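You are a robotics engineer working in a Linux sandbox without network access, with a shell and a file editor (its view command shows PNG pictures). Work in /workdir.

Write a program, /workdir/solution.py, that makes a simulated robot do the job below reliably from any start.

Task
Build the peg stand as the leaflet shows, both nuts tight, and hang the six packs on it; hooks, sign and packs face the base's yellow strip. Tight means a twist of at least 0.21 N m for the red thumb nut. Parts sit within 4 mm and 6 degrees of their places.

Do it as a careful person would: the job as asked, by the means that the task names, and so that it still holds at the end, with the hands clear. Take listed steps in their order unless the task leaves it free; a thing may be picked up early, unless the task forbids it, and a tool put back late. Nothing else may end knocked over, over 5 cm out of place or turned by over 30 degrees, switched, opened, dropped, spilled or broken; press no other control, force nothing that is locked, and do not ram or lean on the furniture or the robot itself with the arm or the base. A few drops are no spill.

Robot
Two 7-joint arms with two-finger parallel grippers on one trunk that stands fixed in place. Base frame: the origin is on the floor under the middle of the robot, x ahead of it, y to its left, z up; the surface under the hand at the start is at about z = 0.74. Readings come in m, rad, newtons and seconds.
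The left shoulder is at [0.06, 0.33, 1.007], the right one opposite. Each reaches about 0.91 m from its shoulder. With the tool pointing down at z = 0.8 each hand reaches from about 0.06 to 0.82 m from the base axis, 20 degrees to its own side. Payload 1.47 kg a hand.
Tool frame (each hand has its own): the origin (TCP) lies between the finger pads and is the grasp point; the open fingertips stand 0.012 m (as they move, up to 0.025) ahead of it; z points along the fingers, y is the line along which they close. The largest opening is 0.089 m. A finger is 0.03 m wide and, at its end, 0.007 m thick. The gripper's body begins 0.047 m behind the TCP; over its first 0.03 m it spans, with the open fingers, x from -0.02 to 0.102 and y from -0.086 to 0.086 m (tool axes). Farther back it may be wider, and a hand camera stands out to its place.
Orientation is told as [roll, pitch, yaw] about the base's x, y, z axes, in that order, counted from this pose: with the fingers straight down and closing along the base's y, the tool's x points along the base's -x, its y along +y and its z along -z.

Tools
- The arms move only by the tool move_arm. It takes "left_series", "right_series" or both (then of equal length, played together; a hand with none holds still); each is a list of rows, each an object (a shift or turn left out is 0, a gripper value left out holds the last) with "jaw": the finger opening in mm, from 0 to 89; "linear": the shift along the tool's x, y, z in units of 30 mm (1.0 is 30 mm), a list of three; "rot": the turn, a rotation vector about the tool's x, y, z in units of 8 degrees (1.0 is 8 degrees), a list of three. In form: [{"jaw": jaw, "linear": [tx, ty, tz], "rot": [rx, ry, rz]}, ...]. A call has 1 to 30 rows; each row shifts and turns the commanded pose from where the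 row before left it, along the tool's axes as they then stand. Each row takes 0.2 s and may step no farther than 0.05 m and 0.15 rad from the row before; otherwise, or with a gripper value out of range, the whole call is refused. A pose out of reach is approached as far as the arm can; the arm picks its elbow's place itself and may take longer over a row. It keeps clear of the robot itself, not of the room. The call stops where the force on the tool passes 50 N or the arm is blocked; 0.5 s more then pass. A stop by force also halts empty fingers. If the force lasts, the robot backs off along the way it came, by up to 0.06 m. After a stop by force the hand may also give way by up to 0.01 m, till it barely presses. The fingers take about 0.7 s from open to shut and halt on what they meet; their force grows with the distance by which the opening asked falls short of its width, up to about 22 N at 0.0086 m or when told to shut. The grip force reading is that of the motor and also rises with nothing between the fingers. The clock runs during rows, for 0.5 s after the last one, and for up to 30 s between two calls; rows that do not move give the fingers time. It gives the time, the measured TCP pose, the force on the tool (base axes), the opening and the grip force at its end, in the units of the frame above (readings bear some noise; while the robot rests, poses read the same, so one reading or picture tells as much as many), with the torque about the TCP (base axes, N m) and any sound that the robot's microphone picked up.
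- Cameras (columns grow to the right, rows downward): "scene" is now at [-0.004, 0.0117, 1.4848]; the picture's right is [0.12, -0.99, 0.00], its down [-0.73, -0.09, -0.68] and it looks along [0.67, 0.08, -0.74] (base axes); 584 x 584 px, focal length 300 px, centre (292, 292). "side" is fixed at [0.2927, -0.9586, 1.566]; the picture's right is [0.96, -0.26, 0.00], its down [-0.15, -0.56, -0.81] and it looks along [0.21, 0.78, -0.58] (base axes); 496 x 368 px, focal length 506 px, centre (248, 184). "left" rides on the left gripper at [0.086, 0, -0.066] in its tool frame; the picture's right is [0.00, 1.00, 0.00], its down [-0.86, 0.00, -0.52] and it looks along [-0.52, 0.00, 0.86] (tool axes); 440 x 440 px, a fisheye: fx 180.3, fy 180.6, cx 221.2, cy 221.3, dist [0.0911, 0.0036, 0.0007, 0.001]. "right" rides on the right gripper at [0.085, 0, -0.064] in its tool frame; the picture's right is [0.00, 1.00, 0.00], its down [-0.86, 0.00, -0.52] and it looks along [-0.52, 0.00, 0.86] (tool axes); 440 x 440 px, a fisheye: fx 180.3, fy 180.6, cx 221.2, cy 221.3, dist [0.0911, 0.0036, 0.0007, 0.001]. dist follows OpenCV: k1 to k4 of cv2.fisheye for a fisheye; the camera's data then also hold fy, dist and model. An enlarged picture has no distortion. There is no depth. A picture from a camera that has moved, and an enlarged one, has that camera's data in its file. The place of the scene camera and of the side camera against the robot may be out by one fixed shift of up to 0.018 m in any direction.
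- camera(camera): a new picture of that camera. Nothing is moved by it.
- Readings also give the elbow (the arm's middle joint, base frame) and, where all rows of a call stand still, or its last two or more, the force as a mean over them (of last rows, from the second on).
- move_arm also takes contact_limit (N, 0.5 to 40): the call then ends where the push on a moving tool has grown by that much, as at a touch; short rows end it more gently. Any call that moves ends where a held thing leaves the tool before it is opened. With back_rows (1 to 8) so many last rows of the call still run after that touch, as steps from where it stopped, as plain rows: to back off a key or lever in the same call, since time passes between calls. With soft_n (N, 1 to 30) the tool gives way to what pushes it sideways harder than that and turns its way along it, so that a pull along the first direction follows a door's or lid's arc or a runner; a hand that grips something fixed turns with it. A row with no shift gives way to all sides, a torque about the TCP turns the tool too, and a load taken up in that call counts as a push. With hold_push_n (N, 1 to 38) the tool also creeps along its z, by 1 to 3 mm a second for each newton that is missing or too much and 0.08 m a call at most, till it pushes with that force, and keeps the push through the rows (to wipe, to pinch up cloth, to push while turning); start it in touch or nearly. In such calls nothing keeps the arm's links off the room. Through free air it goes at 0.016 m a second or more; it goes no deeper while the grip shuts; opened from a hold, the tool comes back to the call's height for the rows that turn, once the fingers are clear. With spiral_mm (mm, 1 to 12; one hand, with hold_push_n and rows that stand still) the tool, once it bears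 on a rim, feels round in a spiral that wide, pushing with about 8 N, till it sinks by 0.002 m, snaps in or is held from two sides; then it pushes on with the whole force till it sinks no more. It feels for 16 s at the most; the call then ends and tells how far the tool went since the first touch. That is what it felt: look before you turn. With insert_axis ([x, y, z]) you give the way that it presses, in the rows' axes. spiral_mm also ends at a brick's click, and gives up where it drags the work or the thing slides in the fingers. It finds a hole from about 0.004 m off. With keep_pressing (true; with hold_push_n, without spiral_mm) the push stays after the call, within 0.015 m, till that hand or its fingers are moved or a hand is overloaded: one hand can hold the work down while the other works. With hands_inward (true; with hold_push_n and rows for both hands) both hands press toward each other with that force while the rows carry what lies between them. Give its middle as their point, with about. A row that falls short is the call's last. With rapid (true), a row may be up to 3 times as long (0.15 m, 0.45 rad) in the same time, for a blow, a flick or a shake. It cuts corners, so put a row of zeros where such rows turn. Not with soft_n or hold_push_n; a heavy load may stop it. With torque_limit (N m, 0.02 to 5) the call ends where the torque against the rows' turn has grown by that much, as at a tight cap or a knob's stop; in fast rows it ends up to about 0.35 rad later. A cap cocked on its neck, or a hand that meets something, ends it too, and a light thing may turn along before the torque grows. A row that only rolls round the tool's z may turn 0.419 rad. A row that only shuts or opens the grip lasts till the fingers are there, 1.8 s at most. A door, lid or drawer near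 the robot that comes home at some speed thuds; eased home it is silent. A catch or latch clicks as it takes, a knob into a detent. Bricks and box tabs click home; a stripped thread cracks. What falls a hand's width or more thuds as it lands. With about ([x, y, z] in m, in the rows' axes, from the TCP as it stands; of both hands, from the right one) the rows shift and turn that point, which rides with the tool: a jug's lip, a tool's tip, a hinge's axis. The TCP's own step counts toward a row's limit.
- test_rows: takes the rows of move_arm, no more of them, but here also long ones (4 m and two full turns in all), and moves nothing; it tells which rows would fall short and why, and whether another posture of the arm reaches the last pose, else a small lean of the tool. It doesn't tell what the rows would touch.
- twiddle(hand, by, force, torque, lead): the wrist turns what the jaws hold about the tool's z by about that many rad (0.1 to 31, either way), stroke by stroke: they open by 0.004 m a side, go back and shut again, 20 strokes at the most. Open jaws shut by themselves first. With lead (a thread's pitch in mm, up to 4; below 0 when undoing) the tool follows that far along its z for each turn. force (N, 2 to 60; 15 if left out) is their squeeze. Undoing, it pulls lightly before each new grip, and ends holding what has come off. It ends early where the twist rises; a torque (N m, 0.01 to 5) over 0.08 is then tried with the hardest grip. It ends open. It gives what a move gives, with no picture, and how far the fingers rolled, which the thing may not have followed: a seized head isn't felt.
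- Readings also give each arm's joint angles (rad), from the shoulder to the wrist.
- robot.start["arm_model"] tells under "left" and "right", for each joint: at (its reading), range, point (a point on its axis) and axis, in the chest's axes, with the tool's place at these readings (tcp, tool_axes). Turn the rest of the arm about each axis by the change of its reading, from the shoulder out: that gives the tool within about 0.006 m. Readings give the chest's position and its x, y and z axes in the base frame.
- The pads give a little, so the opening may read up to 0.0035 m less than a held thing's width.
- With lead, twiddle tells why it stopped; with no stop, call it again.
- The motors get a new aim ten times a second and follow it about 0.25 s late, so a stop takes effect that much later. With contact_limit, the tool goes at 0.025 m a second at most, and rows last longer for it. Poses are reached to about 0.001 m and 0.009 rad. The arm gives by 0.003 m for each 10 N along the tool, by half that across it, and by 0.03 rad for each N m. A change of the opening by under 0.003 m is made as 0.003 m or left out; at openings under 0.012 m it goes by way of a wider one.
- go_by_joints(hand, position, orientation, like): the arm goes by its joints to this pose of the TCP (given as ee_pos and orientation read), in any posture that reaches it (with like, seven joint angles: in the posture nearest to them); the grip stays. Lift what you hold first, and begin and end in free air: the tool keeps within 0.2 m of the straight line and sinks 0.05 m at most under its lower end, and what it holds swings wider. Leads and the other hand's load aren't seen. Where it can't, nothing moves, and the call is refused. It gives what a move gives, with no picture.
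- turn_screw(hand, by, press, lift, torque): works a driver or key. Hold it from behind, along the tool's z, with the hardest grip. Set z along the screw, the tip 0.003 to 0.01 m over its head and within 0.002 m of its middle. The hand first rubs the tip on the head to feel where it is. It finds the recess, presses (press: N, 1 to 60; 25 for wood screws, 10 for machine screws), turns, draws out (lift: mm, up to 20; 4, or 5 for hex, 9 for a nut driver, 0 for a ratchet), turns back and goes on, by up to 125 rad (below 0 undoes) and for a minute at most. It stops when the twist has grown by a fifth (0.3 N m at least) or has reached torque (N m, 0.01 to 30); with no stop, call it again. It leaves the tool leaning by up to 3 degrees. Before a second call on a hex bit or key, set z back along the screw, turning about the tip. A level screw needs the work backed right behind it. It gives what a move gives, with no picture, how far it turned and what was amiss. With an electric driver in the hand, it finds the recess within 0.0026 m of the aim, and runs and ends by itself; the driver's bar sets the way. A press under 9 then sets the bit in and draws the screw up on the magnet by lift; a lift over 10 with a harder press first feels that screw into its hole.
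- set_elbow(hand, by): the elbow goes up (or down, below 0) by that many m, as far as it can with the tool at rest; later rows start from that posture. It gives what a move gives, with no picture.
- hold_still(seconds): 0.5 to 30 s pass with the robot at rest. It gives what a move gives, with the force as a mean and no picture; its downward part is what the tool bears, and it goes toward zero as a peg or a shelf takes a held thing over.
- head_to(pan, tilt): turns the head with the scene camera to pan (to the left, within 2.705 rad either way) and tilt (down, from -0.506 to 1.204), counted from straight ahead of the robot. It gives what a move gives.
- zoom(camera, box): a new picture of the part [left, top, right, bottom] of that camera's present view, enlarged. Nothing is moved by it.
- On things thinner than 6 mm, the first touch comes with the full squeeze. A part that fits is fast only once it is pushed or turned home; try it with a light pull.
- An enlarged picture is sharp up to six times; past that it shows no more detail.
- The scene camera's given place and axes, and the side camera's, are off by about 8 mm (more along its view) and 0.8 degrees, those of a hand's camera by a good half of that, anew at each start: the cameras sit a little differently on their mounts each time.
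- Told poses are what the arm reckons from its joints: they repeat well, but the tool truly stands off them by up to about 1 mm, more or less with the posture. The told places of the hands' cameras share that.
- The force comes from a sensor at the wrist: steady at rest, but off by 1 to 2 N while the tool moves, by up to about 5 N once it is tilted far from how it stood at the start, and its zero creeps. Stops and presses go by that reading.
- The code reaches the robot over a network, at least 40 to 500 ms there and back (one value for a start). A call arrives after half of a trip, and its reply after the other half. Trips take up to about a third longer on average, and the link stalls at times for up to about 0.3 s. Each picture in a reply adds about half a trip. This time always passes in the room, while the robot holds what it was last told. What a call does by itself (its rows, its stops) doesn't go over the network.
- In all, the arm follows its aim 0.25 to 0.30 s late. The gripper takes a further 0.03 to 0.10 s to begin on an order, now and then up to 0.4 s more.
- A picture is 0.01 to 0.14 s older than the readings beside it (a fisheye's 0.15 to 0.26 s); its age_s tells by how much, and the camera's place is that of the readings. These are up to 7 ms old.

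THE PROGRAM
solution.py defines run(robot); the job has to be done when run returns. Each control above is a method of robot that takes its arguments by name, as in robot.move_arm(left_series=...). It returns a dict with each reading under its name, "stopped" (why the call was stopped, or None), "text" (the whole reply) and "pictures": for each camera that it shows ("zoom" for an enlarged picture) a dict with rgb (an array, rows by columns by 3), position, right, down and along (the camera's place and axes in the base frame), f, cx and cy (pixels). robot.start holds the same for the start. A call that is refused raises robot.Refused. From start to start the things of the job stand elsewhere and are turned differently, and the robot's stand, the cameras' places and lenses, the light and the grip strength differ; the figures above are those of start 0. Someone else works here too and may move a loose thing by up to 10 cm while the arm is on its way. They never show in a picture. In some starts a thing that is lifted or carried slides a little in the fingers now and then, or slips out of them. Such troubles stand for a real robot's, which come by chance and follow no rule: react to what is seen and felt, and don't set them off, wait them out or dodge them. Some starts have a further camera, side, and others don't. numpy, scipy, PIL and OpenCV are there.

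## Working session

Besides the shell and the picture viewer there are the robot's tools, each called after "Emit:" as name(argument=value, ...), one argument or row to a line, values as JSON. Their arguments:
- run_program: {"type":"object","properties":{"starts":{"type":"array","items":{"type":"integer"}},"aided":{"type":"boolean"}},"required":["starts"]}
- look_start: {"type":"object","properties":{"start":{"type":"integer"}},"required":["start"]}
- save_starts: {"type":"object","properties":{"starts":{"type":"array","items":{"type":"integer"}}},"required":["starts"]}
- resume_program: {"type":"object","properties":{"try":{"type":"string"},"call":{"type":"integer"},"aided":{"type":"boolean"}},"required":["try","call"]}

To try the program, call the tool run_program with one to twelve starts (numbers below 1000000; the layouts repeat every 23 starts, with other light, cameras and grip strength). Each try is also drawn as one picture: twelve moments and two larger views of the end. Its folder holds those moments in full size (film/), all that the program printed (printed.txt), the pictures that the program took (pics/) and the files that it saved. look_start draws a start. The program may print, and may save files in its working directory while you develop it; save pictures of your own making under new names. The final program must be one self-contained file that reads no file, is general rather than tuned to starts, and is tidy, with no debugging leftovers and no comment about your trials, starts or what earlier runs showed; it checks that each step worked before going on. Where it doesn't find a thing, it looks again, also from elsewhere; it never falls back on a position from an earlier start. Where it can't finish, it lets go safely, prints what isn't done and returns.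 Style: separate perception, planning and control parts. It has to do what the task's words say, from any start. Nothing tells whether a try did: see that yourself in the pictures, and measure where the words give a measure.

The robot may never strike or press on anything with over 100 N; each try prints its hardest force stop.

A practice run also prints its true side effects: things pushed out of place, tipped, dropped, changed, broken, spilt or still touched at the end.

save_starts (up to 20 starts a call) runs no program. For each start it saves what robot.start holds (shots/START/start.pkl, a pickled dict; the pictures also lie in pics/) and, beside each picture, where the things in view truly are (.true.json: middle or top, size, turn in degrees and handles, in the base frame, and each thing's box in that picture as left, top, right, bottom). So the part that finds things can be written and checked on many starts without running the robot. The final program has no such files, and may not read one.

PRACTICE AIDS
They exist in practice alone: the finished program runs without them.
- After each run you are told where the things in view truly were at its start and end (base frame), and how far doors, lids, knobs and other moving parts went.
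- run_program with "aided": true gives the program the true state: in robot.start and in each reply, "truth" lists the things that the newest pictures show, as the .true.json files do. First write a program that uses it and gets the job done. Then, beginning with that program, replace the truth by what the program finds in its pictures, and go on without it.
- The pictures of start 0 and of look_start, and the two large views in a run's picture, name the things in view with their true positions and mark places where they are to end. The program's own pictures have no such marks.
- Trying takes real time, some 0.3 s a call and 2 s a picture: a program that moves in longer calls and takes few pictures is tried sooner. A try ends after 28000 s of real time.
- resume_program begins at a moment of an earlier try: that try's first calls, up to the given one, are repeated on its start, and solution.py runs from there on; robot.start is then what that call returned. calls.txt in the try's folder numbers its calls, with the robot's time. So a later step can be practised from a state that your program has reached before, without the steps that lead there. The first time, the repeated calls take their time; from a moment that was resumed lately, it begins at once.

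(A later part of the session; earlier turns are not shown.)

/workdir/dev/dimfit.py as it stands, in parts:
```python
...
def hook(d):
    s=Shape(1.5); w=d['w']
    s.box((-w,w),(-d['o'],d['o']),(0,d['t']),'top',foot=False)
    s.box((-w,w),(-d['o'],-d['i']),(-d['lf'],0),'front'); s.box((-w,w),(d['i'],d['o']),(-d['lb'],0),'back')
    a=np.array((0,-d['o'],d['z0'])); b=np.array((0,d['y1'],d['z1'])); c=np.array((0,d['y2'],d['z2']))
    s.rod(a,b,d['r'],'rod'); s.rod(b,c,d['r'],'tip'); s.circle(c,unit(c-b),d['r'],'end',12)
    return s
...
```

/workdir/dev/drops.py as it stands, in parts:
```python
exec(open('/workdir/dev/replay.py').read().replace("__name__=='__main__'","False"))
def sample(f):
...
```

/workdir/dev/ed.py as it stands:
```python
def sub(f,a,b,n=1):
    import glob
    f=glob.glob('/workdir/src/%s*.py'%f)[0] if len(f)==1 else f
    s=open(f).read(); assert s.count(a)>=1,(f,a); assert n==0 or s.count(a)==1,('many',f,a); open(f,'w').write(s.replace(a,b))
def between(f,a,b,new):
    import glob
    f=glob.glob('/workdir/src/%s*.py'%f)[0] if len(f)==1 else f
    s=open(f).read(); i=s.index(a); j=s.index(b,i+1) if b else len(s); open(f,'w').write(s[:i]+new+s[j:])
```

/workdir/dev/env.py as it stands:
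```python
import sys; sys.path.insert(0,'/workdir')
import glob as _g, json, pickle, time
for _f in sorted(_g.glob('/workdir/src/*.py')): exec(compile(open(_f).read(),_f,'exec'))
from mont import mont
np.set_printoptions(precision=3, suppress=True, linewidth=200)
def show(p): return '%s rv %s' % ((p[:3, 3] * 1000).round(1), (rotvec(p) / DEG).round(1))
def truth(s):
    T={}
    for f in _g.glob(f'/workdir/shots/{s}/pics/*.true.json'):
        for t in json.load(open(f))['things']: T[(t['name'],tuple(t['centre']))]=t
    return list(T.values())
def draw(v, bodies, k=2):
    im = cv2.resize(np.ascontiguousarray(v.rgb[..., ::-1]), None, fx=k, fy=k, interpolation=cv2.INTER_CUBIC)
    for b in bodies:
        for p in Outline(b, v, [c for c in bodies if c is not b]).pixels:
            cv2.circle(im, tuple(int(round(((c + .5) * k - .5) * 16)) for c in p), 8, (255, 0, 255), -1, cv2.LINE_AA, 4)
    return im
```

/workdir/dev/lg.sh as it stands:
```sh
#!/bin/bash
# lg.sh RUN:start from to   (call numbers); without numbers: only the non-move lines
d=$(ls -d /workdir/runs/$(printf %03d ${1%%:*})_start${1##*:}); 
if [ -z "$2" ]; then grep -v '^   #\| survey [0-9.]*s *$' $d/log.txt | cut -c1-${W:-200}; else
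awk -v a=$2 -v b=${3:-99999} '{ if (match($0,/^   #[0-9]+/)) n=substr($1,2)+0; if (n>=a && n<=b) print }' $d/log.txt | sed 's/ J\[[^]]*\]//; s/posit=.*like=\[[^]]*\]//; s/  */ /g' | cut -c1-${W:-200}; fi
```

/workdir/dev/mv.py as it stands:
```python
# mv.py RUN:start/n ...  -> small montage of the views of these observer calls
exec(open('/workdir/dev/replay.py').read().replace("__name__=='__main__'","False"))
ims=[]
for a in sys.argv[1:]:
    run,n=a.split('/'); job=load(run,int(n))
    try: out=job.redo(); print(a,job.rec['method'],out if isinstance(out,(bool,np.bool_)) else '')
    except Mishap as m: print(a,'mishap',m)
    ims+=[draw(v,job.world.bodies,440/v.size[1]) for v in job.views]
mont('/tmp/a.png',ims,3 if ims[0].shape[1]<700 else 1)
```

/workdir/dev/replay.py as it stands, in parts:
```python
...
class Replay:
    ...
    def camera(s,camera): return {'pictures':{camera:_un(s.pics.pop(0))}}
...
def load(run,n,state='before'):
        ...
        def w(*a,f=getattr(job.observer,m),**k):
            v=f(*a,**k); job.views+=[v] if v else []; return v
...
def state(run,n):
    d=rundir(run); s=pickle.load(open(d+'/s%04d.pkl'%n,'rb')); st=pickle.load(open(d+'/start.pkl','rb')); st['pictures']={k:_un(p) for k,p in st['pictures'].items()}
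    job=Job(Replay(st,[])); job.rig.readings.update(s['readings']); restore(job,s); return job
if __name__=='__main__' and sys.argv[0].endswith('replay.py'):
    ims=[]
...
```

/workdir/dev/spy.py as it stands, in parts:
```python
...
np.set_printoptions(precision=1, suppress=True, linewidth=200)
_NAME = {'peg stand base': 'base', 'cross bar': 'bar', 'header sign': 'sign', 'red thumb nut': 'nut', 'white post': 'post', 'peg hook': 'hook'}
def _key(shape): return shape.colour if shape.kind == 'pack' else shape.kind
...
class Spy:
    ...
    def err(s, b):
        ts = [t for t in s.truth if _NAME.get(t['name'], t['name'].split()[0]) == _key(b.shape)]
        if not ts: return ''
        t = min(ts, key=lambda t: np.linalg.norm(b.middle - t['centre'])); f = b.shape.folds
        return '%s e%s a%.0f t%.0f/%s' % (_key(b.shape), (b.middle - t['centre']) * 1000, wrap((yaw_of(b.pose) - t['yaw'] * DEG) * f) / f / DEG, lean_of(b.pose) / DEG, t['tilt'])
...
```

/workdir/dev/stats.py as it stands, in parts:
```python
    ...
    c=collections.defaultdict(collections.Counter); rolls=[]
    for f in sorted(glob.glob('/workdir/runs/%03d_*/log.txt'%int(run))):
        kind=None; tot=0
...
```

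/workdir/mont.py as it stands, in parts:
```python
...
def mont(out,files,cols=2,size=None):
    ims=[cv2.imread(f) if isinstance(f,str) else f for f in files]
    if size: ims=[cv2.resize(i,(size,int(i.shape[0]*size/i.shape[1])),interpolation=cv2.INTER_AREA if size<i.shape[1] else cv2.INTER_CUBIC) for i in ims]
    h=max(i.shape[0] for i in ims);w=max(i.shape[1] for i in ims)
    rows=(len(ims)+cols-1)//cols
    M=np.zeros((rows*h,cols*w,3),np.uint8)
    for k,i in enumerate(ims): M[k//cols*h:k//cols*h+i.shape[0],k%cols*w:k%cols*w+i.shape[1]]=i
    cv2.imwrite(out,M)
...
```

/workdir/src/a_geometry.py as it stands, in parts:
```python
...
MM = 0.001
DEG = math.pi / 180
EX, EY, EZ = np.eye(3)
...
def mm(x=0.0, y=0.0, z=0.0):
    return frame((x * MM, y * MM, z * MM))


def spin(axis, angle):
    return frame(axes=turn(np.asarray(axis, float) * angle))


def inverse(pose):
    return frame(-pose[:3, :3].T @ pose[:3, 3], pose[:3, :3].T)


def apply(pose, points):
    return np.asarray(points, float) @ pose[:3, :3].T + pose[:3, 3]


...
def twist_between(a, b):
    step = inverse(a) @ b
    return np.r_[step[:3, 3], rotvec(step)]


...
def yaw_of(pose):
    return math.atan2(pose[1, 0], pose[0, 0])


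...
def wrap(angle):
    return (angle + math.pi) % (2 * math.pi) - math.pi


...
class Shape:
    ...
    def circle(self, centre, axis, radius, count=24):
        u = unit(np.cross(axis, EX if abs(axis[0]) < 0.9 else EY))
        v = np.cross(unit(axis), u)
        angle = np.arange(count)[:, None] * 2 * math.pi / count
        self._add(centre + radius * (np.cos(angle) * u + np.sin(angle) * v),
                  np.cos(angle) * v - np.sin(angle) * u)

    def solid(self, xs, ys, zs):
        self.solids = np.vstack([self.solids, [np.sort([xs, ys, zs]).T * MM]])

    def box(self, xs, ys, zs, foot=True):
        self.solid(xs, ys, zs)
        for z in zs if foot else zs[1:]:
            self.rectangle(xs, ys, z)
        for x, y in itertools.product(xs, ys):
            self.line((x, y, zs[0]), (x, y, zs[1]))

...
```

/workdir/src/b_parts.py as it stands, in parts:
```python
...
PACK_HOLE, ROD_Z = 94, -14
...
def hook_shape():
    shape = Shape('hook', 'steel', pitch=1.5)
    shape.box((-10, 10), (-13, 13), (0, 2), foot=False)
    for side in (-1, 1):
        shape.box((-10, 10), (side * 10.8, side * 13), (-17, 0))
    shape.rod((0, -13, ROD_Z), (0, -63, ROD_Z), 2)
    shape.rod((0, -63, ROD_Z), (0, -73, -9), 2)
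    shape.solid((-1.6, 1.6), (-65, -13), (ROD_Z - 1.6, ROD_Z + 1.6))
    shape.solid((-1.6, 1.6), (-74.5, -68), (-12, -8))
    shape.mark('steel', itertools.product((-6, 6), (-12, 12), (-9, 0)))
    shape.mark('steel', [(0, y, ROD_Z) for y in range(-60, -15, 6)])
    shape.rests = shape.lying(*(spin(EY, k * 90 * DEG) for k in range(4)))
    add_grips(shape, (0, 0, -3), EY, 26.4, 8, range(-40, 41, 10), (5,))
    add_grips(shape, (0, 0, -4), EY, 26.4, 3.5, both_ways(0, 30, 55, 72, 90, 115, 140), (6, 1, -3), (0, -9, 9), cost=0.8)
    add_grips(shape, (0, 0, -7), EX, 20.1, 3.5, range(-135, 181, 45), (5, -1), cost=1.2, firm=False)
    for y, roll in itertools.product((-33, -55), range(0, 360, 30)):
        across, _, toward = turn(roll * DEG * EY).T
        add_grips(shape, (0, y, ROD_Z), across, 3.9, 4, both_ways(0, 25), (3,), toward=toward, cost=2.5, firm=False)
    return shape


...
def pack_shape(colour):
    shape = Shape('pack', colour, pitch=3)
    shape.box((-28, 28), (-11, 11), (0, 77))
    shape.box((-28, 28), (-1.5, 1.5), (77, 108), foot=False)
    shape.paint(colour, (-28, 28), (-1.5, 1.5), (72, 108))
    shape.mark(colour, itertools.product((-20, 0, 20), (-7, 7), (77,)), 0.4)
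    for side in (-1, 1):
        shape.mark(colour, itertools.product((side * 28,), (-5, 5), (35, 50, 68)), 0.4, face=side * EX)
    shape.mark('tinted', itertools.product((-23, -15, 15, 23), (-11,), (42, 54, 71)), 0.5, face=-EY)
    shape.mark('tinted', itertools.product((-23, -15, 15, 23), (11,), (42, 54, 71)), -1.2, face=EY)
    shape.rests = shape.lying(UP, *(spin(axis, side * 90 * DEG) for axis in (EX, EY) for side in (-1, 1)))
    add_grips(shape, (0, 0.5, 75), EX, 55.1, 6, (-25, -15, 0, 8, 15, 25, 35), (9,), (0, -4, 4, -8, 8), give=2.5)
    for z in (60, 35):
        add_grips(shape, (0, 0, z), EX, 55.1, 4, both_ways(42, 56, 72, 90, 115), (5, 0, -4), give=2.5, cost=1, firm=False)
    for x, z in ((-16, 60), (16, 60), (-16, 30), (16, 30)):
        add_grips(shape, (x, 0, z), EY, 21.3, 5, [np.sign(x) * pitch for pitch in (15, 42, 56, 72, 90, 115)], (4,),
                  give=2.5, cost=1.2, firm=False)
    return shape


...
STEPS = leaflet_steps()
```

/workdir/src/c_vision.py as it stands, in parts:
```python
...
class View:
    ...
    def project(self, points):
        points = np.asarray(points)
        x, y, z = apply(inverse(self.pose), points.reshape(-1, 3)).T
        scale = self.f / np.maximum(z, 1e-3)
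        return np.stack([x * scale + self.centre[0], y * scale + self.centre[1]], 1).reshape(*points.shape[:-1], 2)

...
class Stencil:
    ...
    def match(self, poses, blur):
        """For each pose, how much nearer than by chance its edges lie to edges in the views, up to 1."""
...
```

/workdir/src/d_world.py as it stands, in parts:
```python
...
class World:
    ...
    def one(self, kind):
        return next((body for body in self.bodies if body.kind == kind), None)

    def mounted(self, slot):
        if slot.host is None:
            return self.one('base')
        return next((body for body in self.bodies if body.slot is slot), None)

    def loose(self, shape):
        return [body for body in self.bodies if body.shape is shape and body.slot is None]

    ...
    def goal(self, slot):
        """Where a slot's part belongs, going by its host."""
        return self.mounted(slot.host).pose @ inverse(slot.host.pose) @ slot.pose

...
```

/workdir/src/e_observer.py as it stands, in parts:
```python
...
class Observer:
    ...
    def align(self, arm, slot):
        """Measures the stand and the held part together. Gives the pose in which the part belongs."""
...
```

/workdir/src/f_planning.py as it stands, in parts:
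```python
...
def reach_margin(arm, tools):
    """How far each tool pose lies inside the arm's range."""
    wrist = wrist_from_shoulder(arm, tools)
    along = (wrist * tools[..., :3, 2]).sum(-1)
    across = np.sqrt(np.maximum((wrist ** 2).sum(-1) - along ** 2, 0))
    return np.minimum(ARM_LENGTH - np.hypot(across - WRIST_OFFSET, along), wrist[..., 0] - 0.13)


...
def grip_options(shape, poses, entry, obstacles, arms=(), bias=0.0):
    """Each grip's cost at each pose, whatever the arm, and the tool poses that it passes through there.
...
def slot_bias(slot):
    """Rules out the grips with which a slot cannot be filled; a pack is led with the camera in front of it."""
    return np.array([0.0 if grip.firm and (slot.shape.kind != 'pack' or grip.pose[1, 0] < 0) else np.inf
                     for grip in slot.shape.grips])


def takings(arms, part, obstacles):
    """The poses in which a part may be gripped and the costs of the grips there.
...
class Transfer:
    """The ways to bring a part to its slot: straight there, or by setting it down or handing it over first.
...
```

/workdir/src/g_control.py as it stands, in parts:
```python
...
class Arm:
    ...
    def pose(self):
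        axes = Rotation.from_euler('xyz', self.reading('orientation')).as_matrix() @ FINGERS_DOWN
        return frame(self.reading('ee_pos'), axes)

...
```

```bash
cd /workdir && cat > /tmp/q.py <<'E'
exec(open('/workdir/dev/replay.py').read().replace("__name__=='__main__'","False"))
job=state('25:300',443); w=job.world; arms=job.rig.arms
slot=[s for s in STEPS if s.name=='rear pink pack'][0]
B=inverse(w.one('base').pose)
for b in w.bodies:
    if b.slot: print(b.slot.name, show(B@b.pose))
for p in w.loose(slot.shape):
    t=Transfer(w,arms,p,slot,w.goal(slot)); print(np.isfinite(t.costs).sum((0,2)), np.isfinite(takings(arms,p,t.obstacles)[1]).sum((0,2)))
    c,tl=grip_options(p.shape,w.goal(slot),slot.entry,t.obstacles,bias=slot_bias(slot)); print(np.isfinite(c).sum(), [reach_margin(a,tl[np.isfinite(c)]).min(-1) for a in arms])
    for b in w.bodies:
        if b.slot: b.pose=w.one('base').pose@b.slot.pose
    t=Transfer(w,arms,p,slot,w.goal(slot)); print('nominal',np.isfinite(t.costs).sum((0,2)))
    c,tl=grip_options(p.shape,w.goal(slot),slot.entry,t.obstacles,bias=slot_bias(slot)); print(np.isfinite(c).sum(), [reach_margin(a,tl[np.isfinite(c)]).min(-1) for a in arms], c[np.isfinite(c)])
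    break
E
python3 /tmp/q.py; W=170 dev/lg.sh 25:300 407 440
```

```text
rear green pack [-80.    2.2  62.9] rv [-5.6  0.4  0.6]
right post [130.  40.  10.] rv [ 0.  0. -0.]
left post [-130.   40.   10.] rv [ 0.  0. -0.]
hook for the green packs [-79.5  40.  171.2] rv [-5.6  0.4  0.6]
hook for the pink packs [ -0.1  40.  171. ] rv [ 0.  0. -0.]
hook for the blue packs [ 79.5  40.1 171. ] rv [ 0.  0. -0.]
cross bar [ -0.5  40.1 155. ] rv [ 0.  0. -0.]
sign [  0.  40. 171.] rv [ 0.  0. -0.]
right nut [130.  40. 179.] rv [ 0.  0. -0.]
left nut [-130.   40.  179.] rv [ 0.  0. -0.]
[0 0] [ 0 54]
8 [array([-0. , -0. , -0. , -0. , -0.1, -0.1, -0.1, -0. ]), array([-0. , -0. , -0. , -0. , -0.1, -0.1, -0.1, -0.1])]
nominal [8 8]
17 [array([ 0.1,  0.1,  0. ,  0. ,  0. ,  0. ,  0. ,  0. , -0. , -0. , -0. , -0. , -0.1, -0.1, -0.1, -0.1, -0. ]), array([ 0.1,  0.1,  0. ,  0. ,  0. ,  0. ,  0. ,  0. , -0. , -0. , -0. , -0. , -0.1, -0.1, -0.1, -0.1, -0.1])] [1.1 1.3 0.9 1.1 1.3 0.8 1.  1.2 0.5 0.7 0.8 0.6 0.4 0.6 0.6 1.2 1.3]
 #407 973s R 21 [ 641.3 -324.3 886.9] y5 t16 F[-0.5 -0.1 -0.3] w66.8 
 o0407 inspect 0.1s green e[ 0.4 -2.1 0. ] a-0 t1/0
 #410 975s R 1 [ 638.2 -322.6 886.1] y4 t16 F[ 0.2 0. -0.1] w66.8 
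 #411 978s R 12 conta=6 [ 646.9 -323.8 831.2] y4 t16 F[ 0. -0.2 -0.2] w66.8 
 #412 979s R 1 conta=6 [ 647.6 -323.5 830.7] y4 t16 F[ 0.6 -0.1 0.1] w66.8 
 #413 980s R 1 jaw53 [ 647.6 -323.2 830.6] y4 t16 F[-0.1 -0.4 0.2] w55.2 
 #414 982s R 4 [ 646.7 -323.8 865.1] y4 t16 F[ 0. -0.2 -0.5] w55.2 
 #416 990s R 30 [616.9 -84.6 895.6] y-175 t15 F[-0.5 -0.6 -0.3] w55.2 
 #417 992s R 1 [616.7 -84.5 872.1] y-175 t15 F[-0.4 -0.5 -0.4] w55.2 
 o0417 align 0.8s slid[-0.2 0.1 -0. ]/0 green e[-1.1 -0.4 -0.5] a0 t0/2; hook e[-0.2 -0.7 2.2] a1 t4/2
 #422 995s R 4 [608.2 -85.1 902. ] y-174 t11 F[-0.2 -0.5 -0.2] w55.2 
 #423 996s R 1 [608. -83.9 902.2] y-174 t11 F[-0.2 -0.7 -0.1] w55.2 
 #424 999s R 13 conta=3 [595.6 -85.8 901.2] y-174 t11 F[-0.4 -0.6 -0.4] w55.2 row 10: TOUCH 
 #425 1002s R 8 [618.4 -82.8 881.8] y-174 t11 F[-0.3 -0.6 -0.1] w55.2 
 o0425 align 0.8s slid[-0.3 0.1 -0. ]/0 green e[-0.2 -0.9 -0.2] a-0 t4/6; hook e[ 1. -0.8 2.7] a1 t6/0
 #430 1006s R 4 [608.3 -84.3 903.2] y-174 t10 F[-0.3 -0.5 -0.4] w55.2 
 #431 1007s R 1 [609. -83.5 905. ] y-174 t10 F[-0.3 -0.5 -0.3] w55.2 
 #432 1008s R 1 [608.8 -83.6 903.8] y-174 t9 F[-0.3 -0.5 -0.1] w55.2 
 #433 1011s R 13 conta=3 [586.3 -86.1 896.5] y-174 t10 F[-0.3 -0.5 -0.1] w55.2 
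 #434 1014s R 8 conta=3 [550.3 -90.6 893.1] y-174 t10 F[-0.2 -0.4 -0.8] w55.2 
 #435 1015s R 3 conta=3 [550.7 -89.6 889.5] y-174 t9 F[-0.4 -0.3 1.6] w55.2 
 #436 1016s R 1 jaw67 [550.8 -89.6 887.9] y-174 t9 F[-0.3 -0.4 0.2] w66.8 
 #437 1018s R 6 [555.3 -88.7 943.2] y-174 t9 F[-0.2 -0.7 -0.1] w66.8 
 o0437 confirm 0.2s True green e[ 5.2 -0.5 -0.2] a-4 t6/0
```

```bash
cd /workdir && python3 dev/mv.py 25:300/417 25:301/536
```

```text
25:300/417 align 
25:301/536 align 
```

View /tmp/a.png

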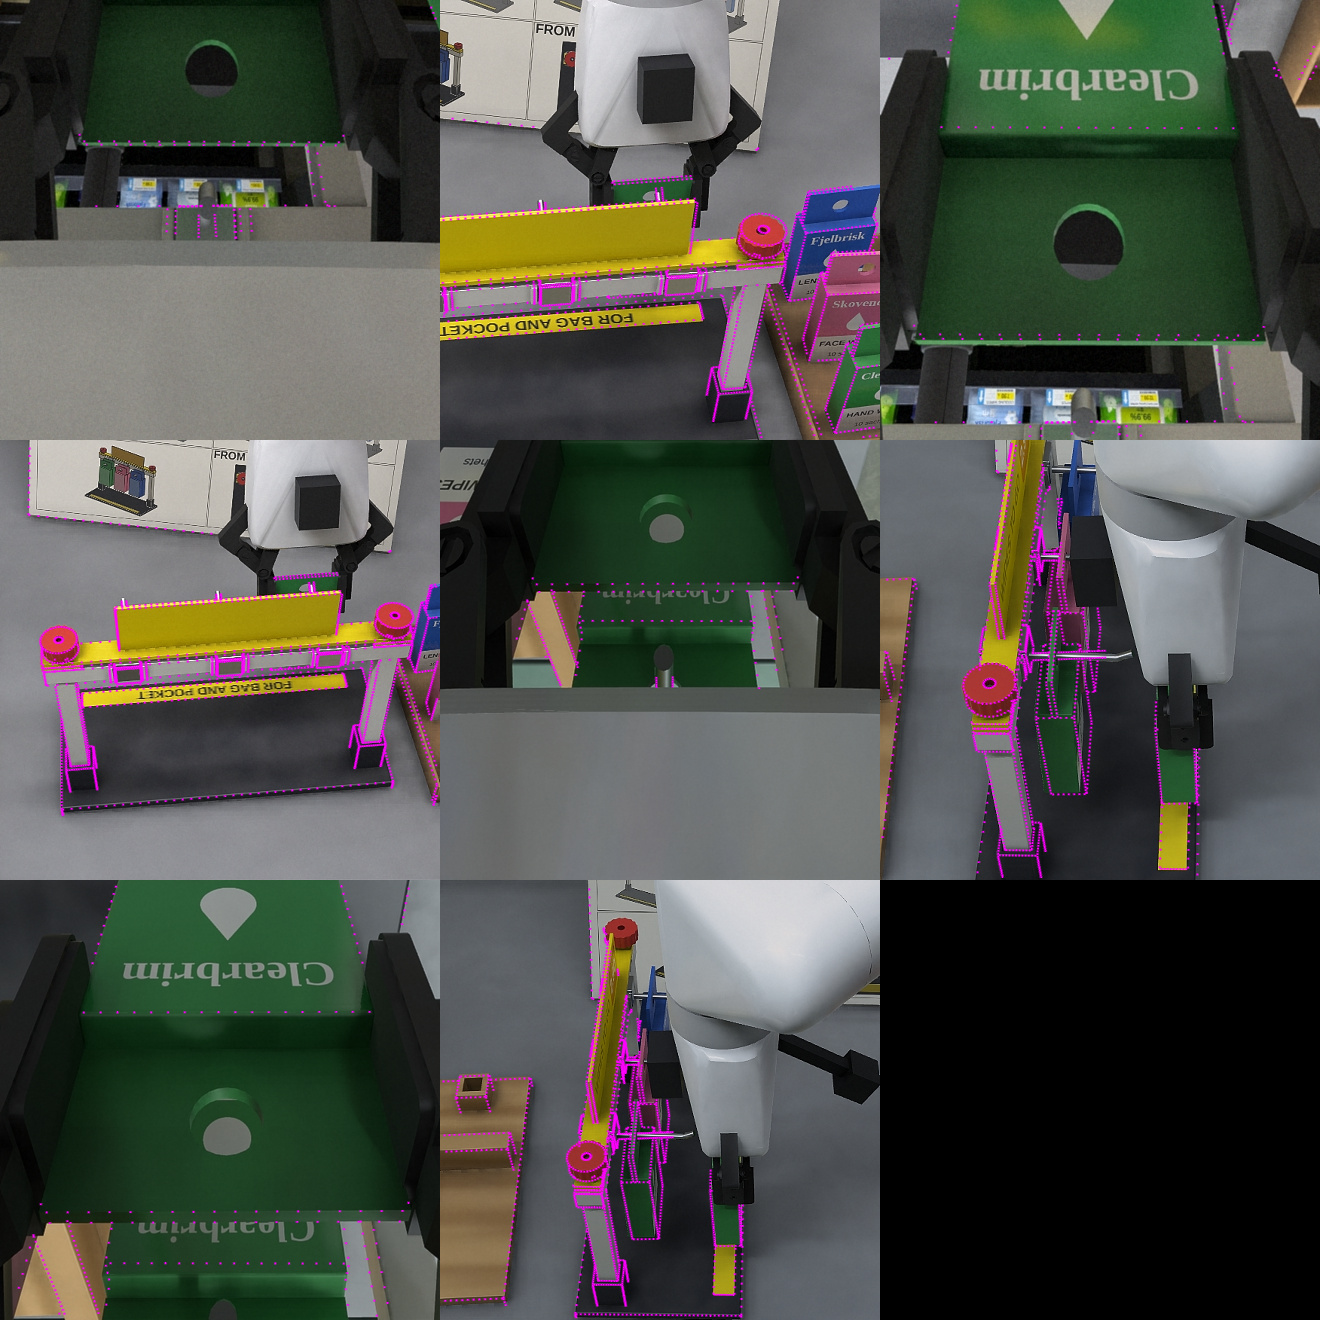

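```bash
cd /workdir && cat > /tmp/q.py <<'E'
exec(open('/workdir/dev/replay.py').read().replace("__name__=='__main__'","False"))
ims=[]
for a in sys.argv[1:]:
    run,n=a.split('/'); job=load(run,int(n)); job.redo(); w=job.world; slot=job.args[1]; hook=w.mounted(slot.host)
    print(a, show(inverse(w.one('base').pose@slot.host.pose)@hook.pose), [ (t['centre'],t['yaw'],t['tilt']) for t in job.rec['truth'] if t['name']=='peg hook' and np.linalg.norm(hook.middle-t['centre'])<.01])
    for v in job.views[:3]:
        im=draw(v,w.bodies,3); c=(v.project(apply(hook.pose,[0,-.065,-.011]))*3).astype(int)
        im=cv2.copyMakeBorder(im,900,900,900,900,0); c=np.clip(c+900,150,im.shape[0]-150); ims.append(im[c[1]-150:c[1]+150,c[0]-150:c[0]+150])
mont('/tmp/a.png',ims,6)
E
python3 /tmp/q.py 25:300/417 25:301/536 $(for s in 302 305 307; do grep -h "align.*\(green\|pink\|blue\)" runs/025_start$s/log.txt | awk -v s=$s 'NR==1||NR==5{print "25:"s"/"substr($1,2)+0}'; done)
```

```text
25:300/417 [0.6 0.  0.5] rv [-4.2 -0.8  0.2] [([0.546, -0.09, 0.904], 95.0, 2)]
25:301/536 [0.5 0.  0.2] rv [-3.6  0.1  0.1] [([0.48, 0.073, 0.904], -1.0, 2)]
25:302/501 [-0.5  0.   0.3] rv [-2.7 -0.   1. ] [([0.581, 0.104, 0.904], -101.0, 1)]
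25:302/627 [-0.5  0.  -0.4] rv [0.4 0.5 0.7] [([0.565, 0.026, 0.904], -101.0, 2)]
25:305/397 [-0.9  0.  -0. ] rv [-3.9 -0.1  0. ] [([0.535, -0.067, 0.904], 107.0, 1)]
25:305/526 [ 0.1 -0.  -0.1] rv [-0.9 -0.6 -0.8] [([0.511, 0.01, 0.904], 107.0, 2)]
25:307/427 [0.2 0.  0.4] rv [-4.6  0.1  1. ] [([0.617, 0.05, 0.904], -88.0, 1)]
25:307/527 [ 0.4 -0.  -0.3] rv [-2.6 -0.6 -0.3] [([0.617, 0.05, 0.904], -88.0, 2)]
```

View /tmp/a.png

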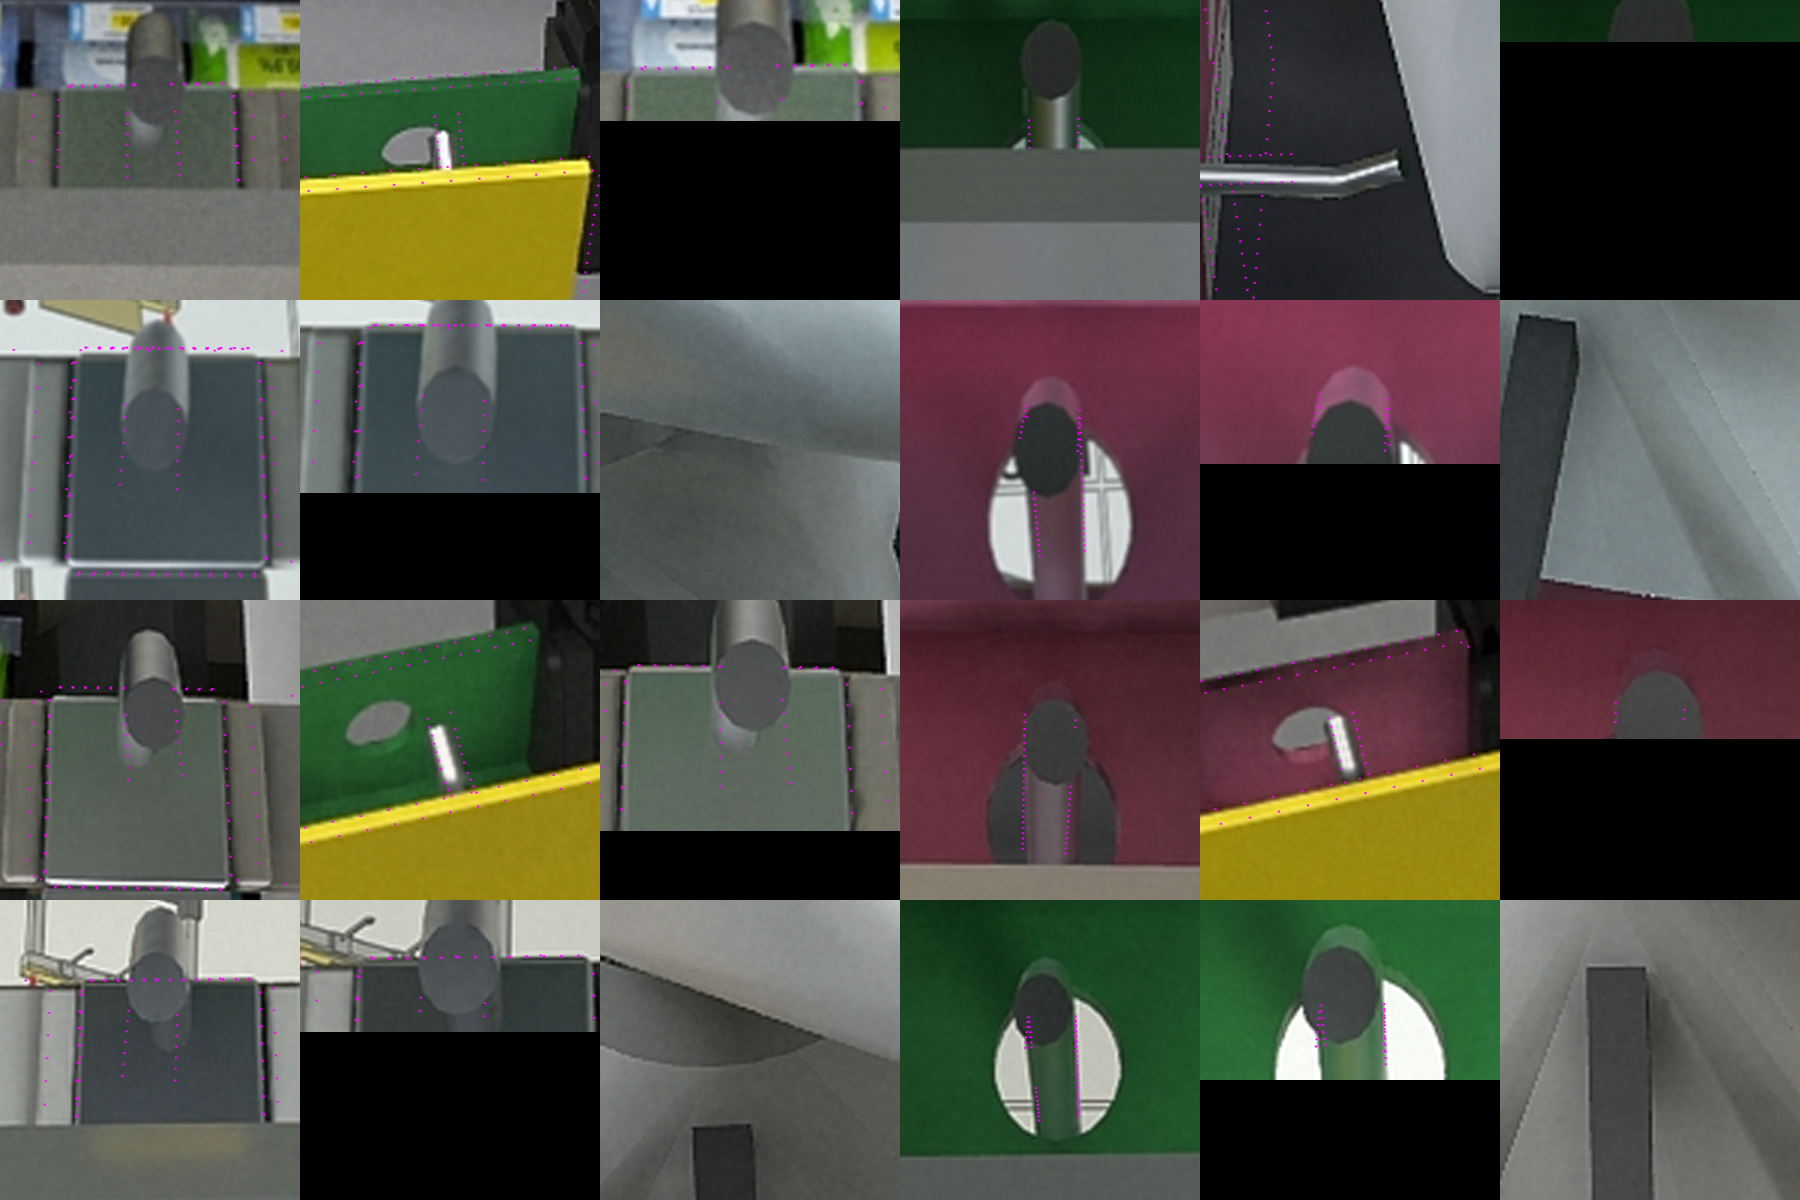

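```bash
cd /workdir && python3 - <<'E'
exec(open('dev/ed.py').read())
sub('b',"    shape.solid((-1.6, 1.6), (-74.5, -68), (-12, -8))\n","    shape.circle((0, -73, -9), (0, -2, 1), 2)\n    shape.solid((-1.3, 1.3), (-72.3, -67), (-12.5, -8.5))\n")
sub('b',"    shape.box((-28, 28), (-1.5, 1.5), (77, 108), foot=False)\n","    shape.box((-28, 28), (-1.5, 1.5), (77, 108), foot=False)\n    for y in (-1.5, 1.5):\n        shape.circle((0, y, PACK_HOLE), EY, 5.5, 16)\n")
E
cat > dev/t8.py <<'E'
# hook estimates in all recorded pack aligns
exec(open('/workdir/dev/replay.py').read().replace("__name__=='__main__'","False"))
import re
if len(sys.argv)>2: exec(sys.argv[2])
R=[]
for f in sorted(_g.glob('/workdir/runs/%03d_*/log.txt'%int(sys.argv[1]))):
    for l in open(f):
        m=re.match(r' o(\d+) align.*(green|pink|blue)',l)
        if m:
            a='%s:%s'%(sys.argv[1],f.split('start')[1].split('/')[0]); job=load(a,int(m.group(1))); job.redo(); w=job.world; arm,slot=job.args; hook=w.mounted(slot.host)
            d=twist_between(w.one('base').pose@slot.host.pose,hook.pose); t=min((t for t in job.rec['truth'] if t['name']=='peg hook'),key=lambda t:np.linalg.norm(hook.middle-t['centre']))
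            r=np.r_[d[:3]/MM,d[3:]/DEG]; R.append(r)
            if len(sys.argv)<3: print(a,m.group(1),slot.name[:10],r,t['tilt'],'yawerr %.1f'%(wrap(yaw_of(hook.pose)-t['yaw']*DEG)/DEG), job.spy.err(arm.held), 1000*twist_between(inverse(arm.offset),arm.grip.pose)[:3])
print(np.mean(R,0),np.std(R,0))
E
python3 dev/t8.py 25
```

```text
25:300 0417 rear green [ 0.6 -0.   0.6  1.4 -0.3  0.4] 2 yawerr 1.0 green e[-1.  -0.4 -0.5] a0 t0/2 [-0.2  0.1 -0.1]
25:300 0425 rear green [ 0.6  0.   0.4 -1.7  0.1  0.5] 0 yawerr 1.0 green e[-0.2 -0.9 -0.2] a-0 t4/6 [-0.3  0.1 -0. ]
25:301 0428 rear green [ 0.1 -0.   0.   1.7  0.7  4. ] 2 yawerr 4.2 green e[1.  0.4 0.7] a1 t0/1 [-0.2 -0.2 -1.3]
25:301 0459 rear pink  [ 0.9  0.   0.5 -2.5 -0.3 -0. ] 2 yawerr 0.2 pink e[0.7 0.6 2.3] a0 t1/1 [-3.  -0.1 -1.1]
25:301 0492 rear blue  [-0.3 -0.  -0.2  2.   0.3  3.9] 2 yawerr 4.1 blue e[-0.1 -0.8 -0.1] a-1 t0/1 [-0.3 -0.1 -0.1]
25:301 0501 rear blue  [ 0.5  0.   0.3  0.4  0.3 -0.2] 2 yawerr 0.0 blue e[0.4 0.9 1. ] a-0 t3/3 [-1.2 -0.   0.4]
25:301 0536 front gree [ 0.2 -0.   0.3  0.9 -1.   0.2] 2 yawerr 0.4 green e[-0.4  1.3  0.1] a1 t2/1 [0.  0.1 0. ]
25:301 0738 front gree [ 0.5  0.   0.2 -2.6  0.2  1.6] 1 yawerr 1.8 green e[-0.  -0.   2.1] a0 t12/12 [ 2.2 -0.2  8.5]
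25:301 0773 front pink [ 0.3  0.   0.3 -3.2  0.1 -0. ] 2 yawerr 0.2 pink e[0.  0.7 0.1] a-0 t2/2 [-2.   0.2 -0.3]
25:301 1243 front pink [ 1.6  0.   0.4 -0.2 -1.1 -0.8] 2 yawerr -0.6 pink e[ 3.8  4.3 22. ] a-175 t3/4 [ 0.  0. -0.]
25:301 1340 front pink [-0.1  0.   0.4 -4.7 -0.1 -0.8] 2 yawerr -0.5 pink e[0.1 0.9 0.7] a-0 t1/1 [-1.9  0.1  1.1]
25:301 1375 front blue [ 0.5 -0.   0.1 -2.9  0.2  0.3] 2 yawerr 0.5 blue e[0.6 1.9 0.1] a1 t4/4 [-2.1  0.1  0.8]
25:302 0501 rear green [ 0.2 -0.   0.3 -2.7  0.1  0.6] 1 yawerr 0.6 green e[ 1.5  0.3 -0.1] a0 t0/1 [-0.4 -0.  -0. ]
25:302 0538 rear pink  [ 0.2 -0.  -0.  -0.7  0.  -0.1] 2 yawerr -0.2 pink e[2.  0.4 0.9] a-1 t0/0 [ 0.1 -0.1 -0. ]
25:302 0564 rear blue  [-0.2 -0.  -0.1 -0.2 -0.4  0.8] 2 yawerr 0.8 blue e[-3.   1.4  0.9] a1 t5/1 [ 0.5 -0.1 -1.8]
25:302 0600 front gree [-0.4 -0.   0.1 -3.6  0.5  0.6] 2 yawerr 0.5 green e[ 1.7 -0.3  0.3] a-0 t3/3 [-0.3 -0.   0. ]
25:302 0627 front pink [-0.2  0.  -0.3  0.3  0.2  0.3] 2 yawerr 0.3 pink e[1.9 0.4 0.3] a-0 t0/0 [ 0.1 -0.1  0. ]
25:302 0658 front blue [ 0.4  0.  -0.1  0.3 -0.4 -0.4] 2 yawerr -0.4 blue e[ 2.5 -0.4 -0.1] a-0 t1/1 [ 0.1 -0.1  0. ]
25:305 0397 rear green [-0.6 -0.   0.3  0.6  0.5 -0.2] 1 yawerr -0.5 green e[0.3 0.1 1. ] a-0 t0/1 [0.1 0.1 0.1]
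25:305 0431 rear pink  [-0.   0.  -0.1 -0.6  0.3  0. ] 1 yawerr -0.2 pink e[-1.  -0.5  0.5] a-0 t0/0 [-1.1  0.1  1.3]
25:305 0461 rear blue  [-0.3  0.  -0.2  1.2 -0.6  0.4] 2 yawerr 0.2 blue e[3.4 1.4 1.2] a0 t5/1 [ 0.8 -0.6 -1.5]
25:305 0495 front gree [ 0.  -0.  -0.3 -0.4  0.1 -0.8] 2 yawerr -1.1 green e[-1.3 -0.6  0.3] a-0 t4/5 [-2.7  0.5 -0.5]
25:305 0526 front pink [ 0.2 -0.  -0.3 -0.4 -0.2 -0.9] 2 yawerr -1.2 pink e[-2.5 -0.7  0.1] a0 t3/1 [-2.4  0.6  0.6]
25:305 0560 front blue [ 0.1  0.   0.1  0.1  0.4 -0.5] 2 yawerr -0.7 blue e[-1.9 -0.5  1.1] a-0 t1/5 [-1.6  0.7 -0.5]
25:307 0427 rear green [ 0.  -0.   0.3 -0.6 -0.9  0.6] 1 yawerr 0.3 green e[ 0.9 -0.3 25.8] a-0 t2/1 [-3.9  0.2 -8.4]
25:307 0433 rear green [ 0.   0.   0.1 -0.7  0.   0.1] 1 yawerr -0.2 green e[ 0.2  0.3 -1.9] a1 t12/3 [ 0.3  0.3 17.5]
25:307 0465 rear pink  [ 0.1  0.   0.3 -1.2  0.2  0.6] 0 yawerr 0.3 pink e[-0.2 -0.3  1. ] a0 t1/1 [-0.7  0.1 -1.9]
25:307 0495 rear blue  [-0.4 -0.   0.4 -2.4 -0.3  4.3] 2 yawerr 4.0 blue e[ 0.8 -0.8  1.1] a-0 t1/1 [0.  0.1 0.1]
25:307 0527 front gree [ 0.2 -0.  -0.4 -0.6 -0.6  0.1] 2 yawerr -0.1 green e[0.9 0.3 0.6] a0 t3/3 [-0.1  0.1 -0. ]
25:307 0561 front pink [-0.2 -0.   0.3 -0.  -0.9  0.4] 2 yawerr 0.1 pink e[ 1.6 -0.1 -0.1] a0 t2/2 [-0.2 -0.  -0. ]
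25:307 0628 front blue [ 0.6 -0.   0.3  0.2  0.1  0.1] 2 yawerr -0.2 blue e[ 0.9 -0.5  0.2] a0 t1/1 [-0.2  0.2  0. ]
[ 0.2 -0.   0.1 -0.7 -0.1  0.5] [0.4 0.  0.3 1.6 0.5 1.3]
```

```bash
cd /workdir && cat > /tmp/q.py <<'E'
exec(open('/workdir/dev/replay.py').read().replace("__name__=='__main__'","False"))
ims=[]
for a in sys.argv[1:]:
    run,n=a.split('/'); job=load(run,int(n)); job.redo(); w=job.world; slot=job.args[1]; hook=w.mounted(slot.host)
    hook.pose=w.one('base').pose@slot.host.pose@mm(0,-10,0)@spin(EX,2*DEG)@mm(0,10,0)
    for v in job.views[:1]:
        v.error=np.eye(4)
        im=draw(v,w.bodies,3); c=(v.project(apply(hook.pose,[0,-.065,-.011]))*3).astype(int)
        im=cv2.copyMakeBorder(im,900,900,900,900,0); c=np.clip(c+900,150,im.shape[0]-150); ims.append(im[c[1]-150:c[1]+150,c[0]-120:c[0]+120])
mont('/tmp/a.png',ims,6)
E
python3 /tmp/q.py $(for s in 301 302 305 307; do grep -h "align.*\(green\|pink\|blue\)" runs/025_start$s/log.txt | head -6 | awk -v s=$s '{print "25:"s"/"substr($1,2)+0}'; done)
```

```text
(no output)
```

View /tmp/a.png

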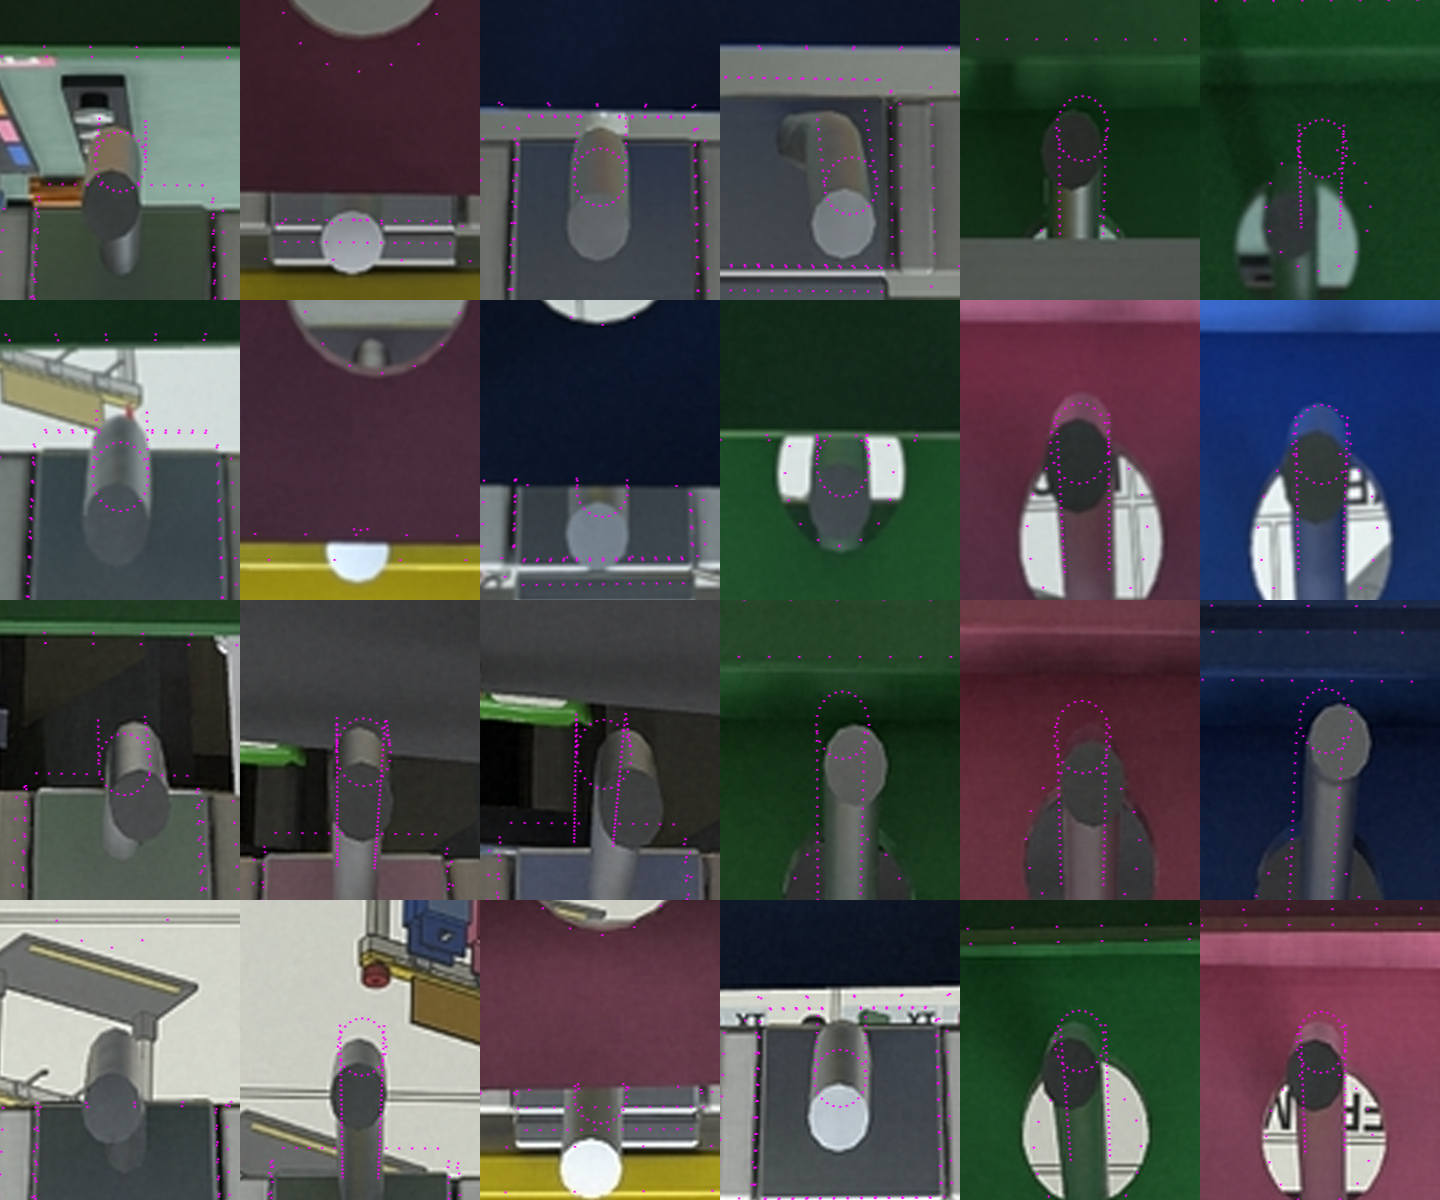

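```bash
cd /workdir && cat > /tmp/q.py <<'E'
exec(open('/workdir/dev/replay.py').read().replace("__name__=='__main__'","False"))
ims=[]
for a in sys.argv[1:]:
    run,n=a.split('/'); job=load(run,int(n)); job.redo(); w=job.world; arm=job.args[0]
    print(a,job.spy.err(arm.held))
    hv=[v for v in job.views if v.camera.name!='scene']
    ims+=[draw(hv[-1],[arm.held],1.1)]
mont('/tmp/a.png',ims,3)
E
python3 /tmp/q.py 25:301/459 25:302/564 25:305/560 25:307/427 25:307/433 25:301/738; W=170 dev/lg.sh 25:307 415 449
```

```text
25:301/459 pink e[0.7 0.6 2.3] a0 t1/1
25:302/564 blue e[-3.   1.4  0.9] a1 t5/1
25:305/560 blue e[-1.9 -0.5  1.1] a-0 t1/5
25:307/427 green e[ 0.9 -0.3 25.8] a-0 t2/1
25:307/433 green e[ 0.2  0.3 -1.9] a1 t12/3
25:301/738 green e[-0.  -0.   2.1] a0 t12/12
 #415 1012s R 1 jaw67 [ 467.6 -565.2 1067.2] y83 t0 F[ 0.2 -0.3 -0.3] w67.2 
 #417 1019s R 30 [ 574.1 -317.9 901.1] y-49 t12 F[ 0.1 -0.1 -0.4] w67.2 
 #418 1021s R 3 [ 583. -297.1 886.9] y-30 t13 F[-0.1 -0.2 -0.3] w67.2 
 o0418 inspect 0.1s green e[ 1.2 -0.9 0. ] a-0 t0/0
 #421 1023s R 1 [ 584.7 -298.8 887.3] y-31 t14 F[-0.3 0.1 -0.2] w67.2 
 #422 1026s R 12 conta=6 [ 590.1 -301.4 830.2] y-31 t15 F[-0.1 -0.4 0.1] w67.2 
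 #423 1027s R 1 conta=6 [ 590.1 -301.5 830.5] y-31 t15 F[-0.1 -0.4 0. ] w67.2 
 #424 1029s R 1 jaw53 [ 590.6 -301.3 831.5] y-32 t15 F[-0.5 0.3 2.1] w55.2 
 #425 1031s R 4 [ 590.6 -301.7 865.7] y-32 t15 F[-0.2 -0.1 -0.8] w55.2 
 #427 1037s R 21 [544.7 47.2 874.5] y2 t15 F[-0.3 0.1 -0.3] w55.2 
 o0427 align 0.5s slid[-2.5 0.1 2.5]/1 green e[ 3.4 0. 15. ] a0 t1/1; hook e[-0.5 -0.9 2.4] a1 t5/1
 #431 1040s R 4 [551.3 46.5 904.5] y3 t11 F[-0.2 -0.2 -0.8] w55.2 
 #432 1043s R 13 conta=3 [567.8 46.2 901.3] y3 t11 F[-0.4 -0.1 -0.4] w55.2 row 11: TOUCH 
 #433 1046s R 9 [539.2 45.3 884.7] y3 t11 F[ 0. 0. -0.6] w55.2 
 o0433 align 0.5s slid[ 0.6 0.6 17.2]/4 green e[ 1.7 0.8 -1.6] a1 t8/3; hook e[-1.3 -0.5 1.3] a-1 t3/1
 #437 1050s R 5 [551. 47.8 917.1] y1 t16 F[-0.2 -0.4 -0.5] w55.2 
 #438 1051s R 1 [549.3 47.1 916.3] y1 t16 F[-0.3 -0.3 -0.5] w55.2 
 #439 1052s R 1 [550.4 46.8 916.3] y1 t16 F[-0.2 -0.2 -0.6] w55.2 
 #440 1053s R 1 [550.4 47.9 916.2] y2 t16 F[-0.2 -0.1 -0.7] w55.2 
 #441 1056s R 13 conta=3 [572.9 47.8 910.6] y1 t16 F[-0.3 -0.4 -0.6] w55.2 
 #442 1059s R 8 conta=3 [608. 48.1 907.4] y1 t16 F[-0.5 -0.3 -0.6] w55.2 
 #443 1060s R 1 conta=3 [609.1 49.2 909.1] y1 t16 F[-0.4 -0.6 -0.5] w55.2 
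 #444 1061s R 1 conta=3 [609.1 49. 907.5] y2 t16 F[-0.2 -0.5 -0.7] w55.2 
 #445 1062s R 1 conta=3 [607.9 48.8 908.4] y1 t16 F[-0.3 -0.1 -0.7] w55.2 
 #446 1064s R 3 conta=3 [609.1 49.1 904.4] y1 t16 F[-0.6 -0.1 0.1] w55.2 
 #447 1065s R 1 jaw67 [609.1 48.6 904. ] y1 t16 F[-0.3 -0.3 -0.2] w66.9 
 #448 1067s R 4 [603.2 49. 942.3] y1 t16 F[ 0. -0.1 -0.4] w66.9 
 o0448 confirm 0.2s True green e[ 3.2 -0.8 -0.7] a0 t3/1
```

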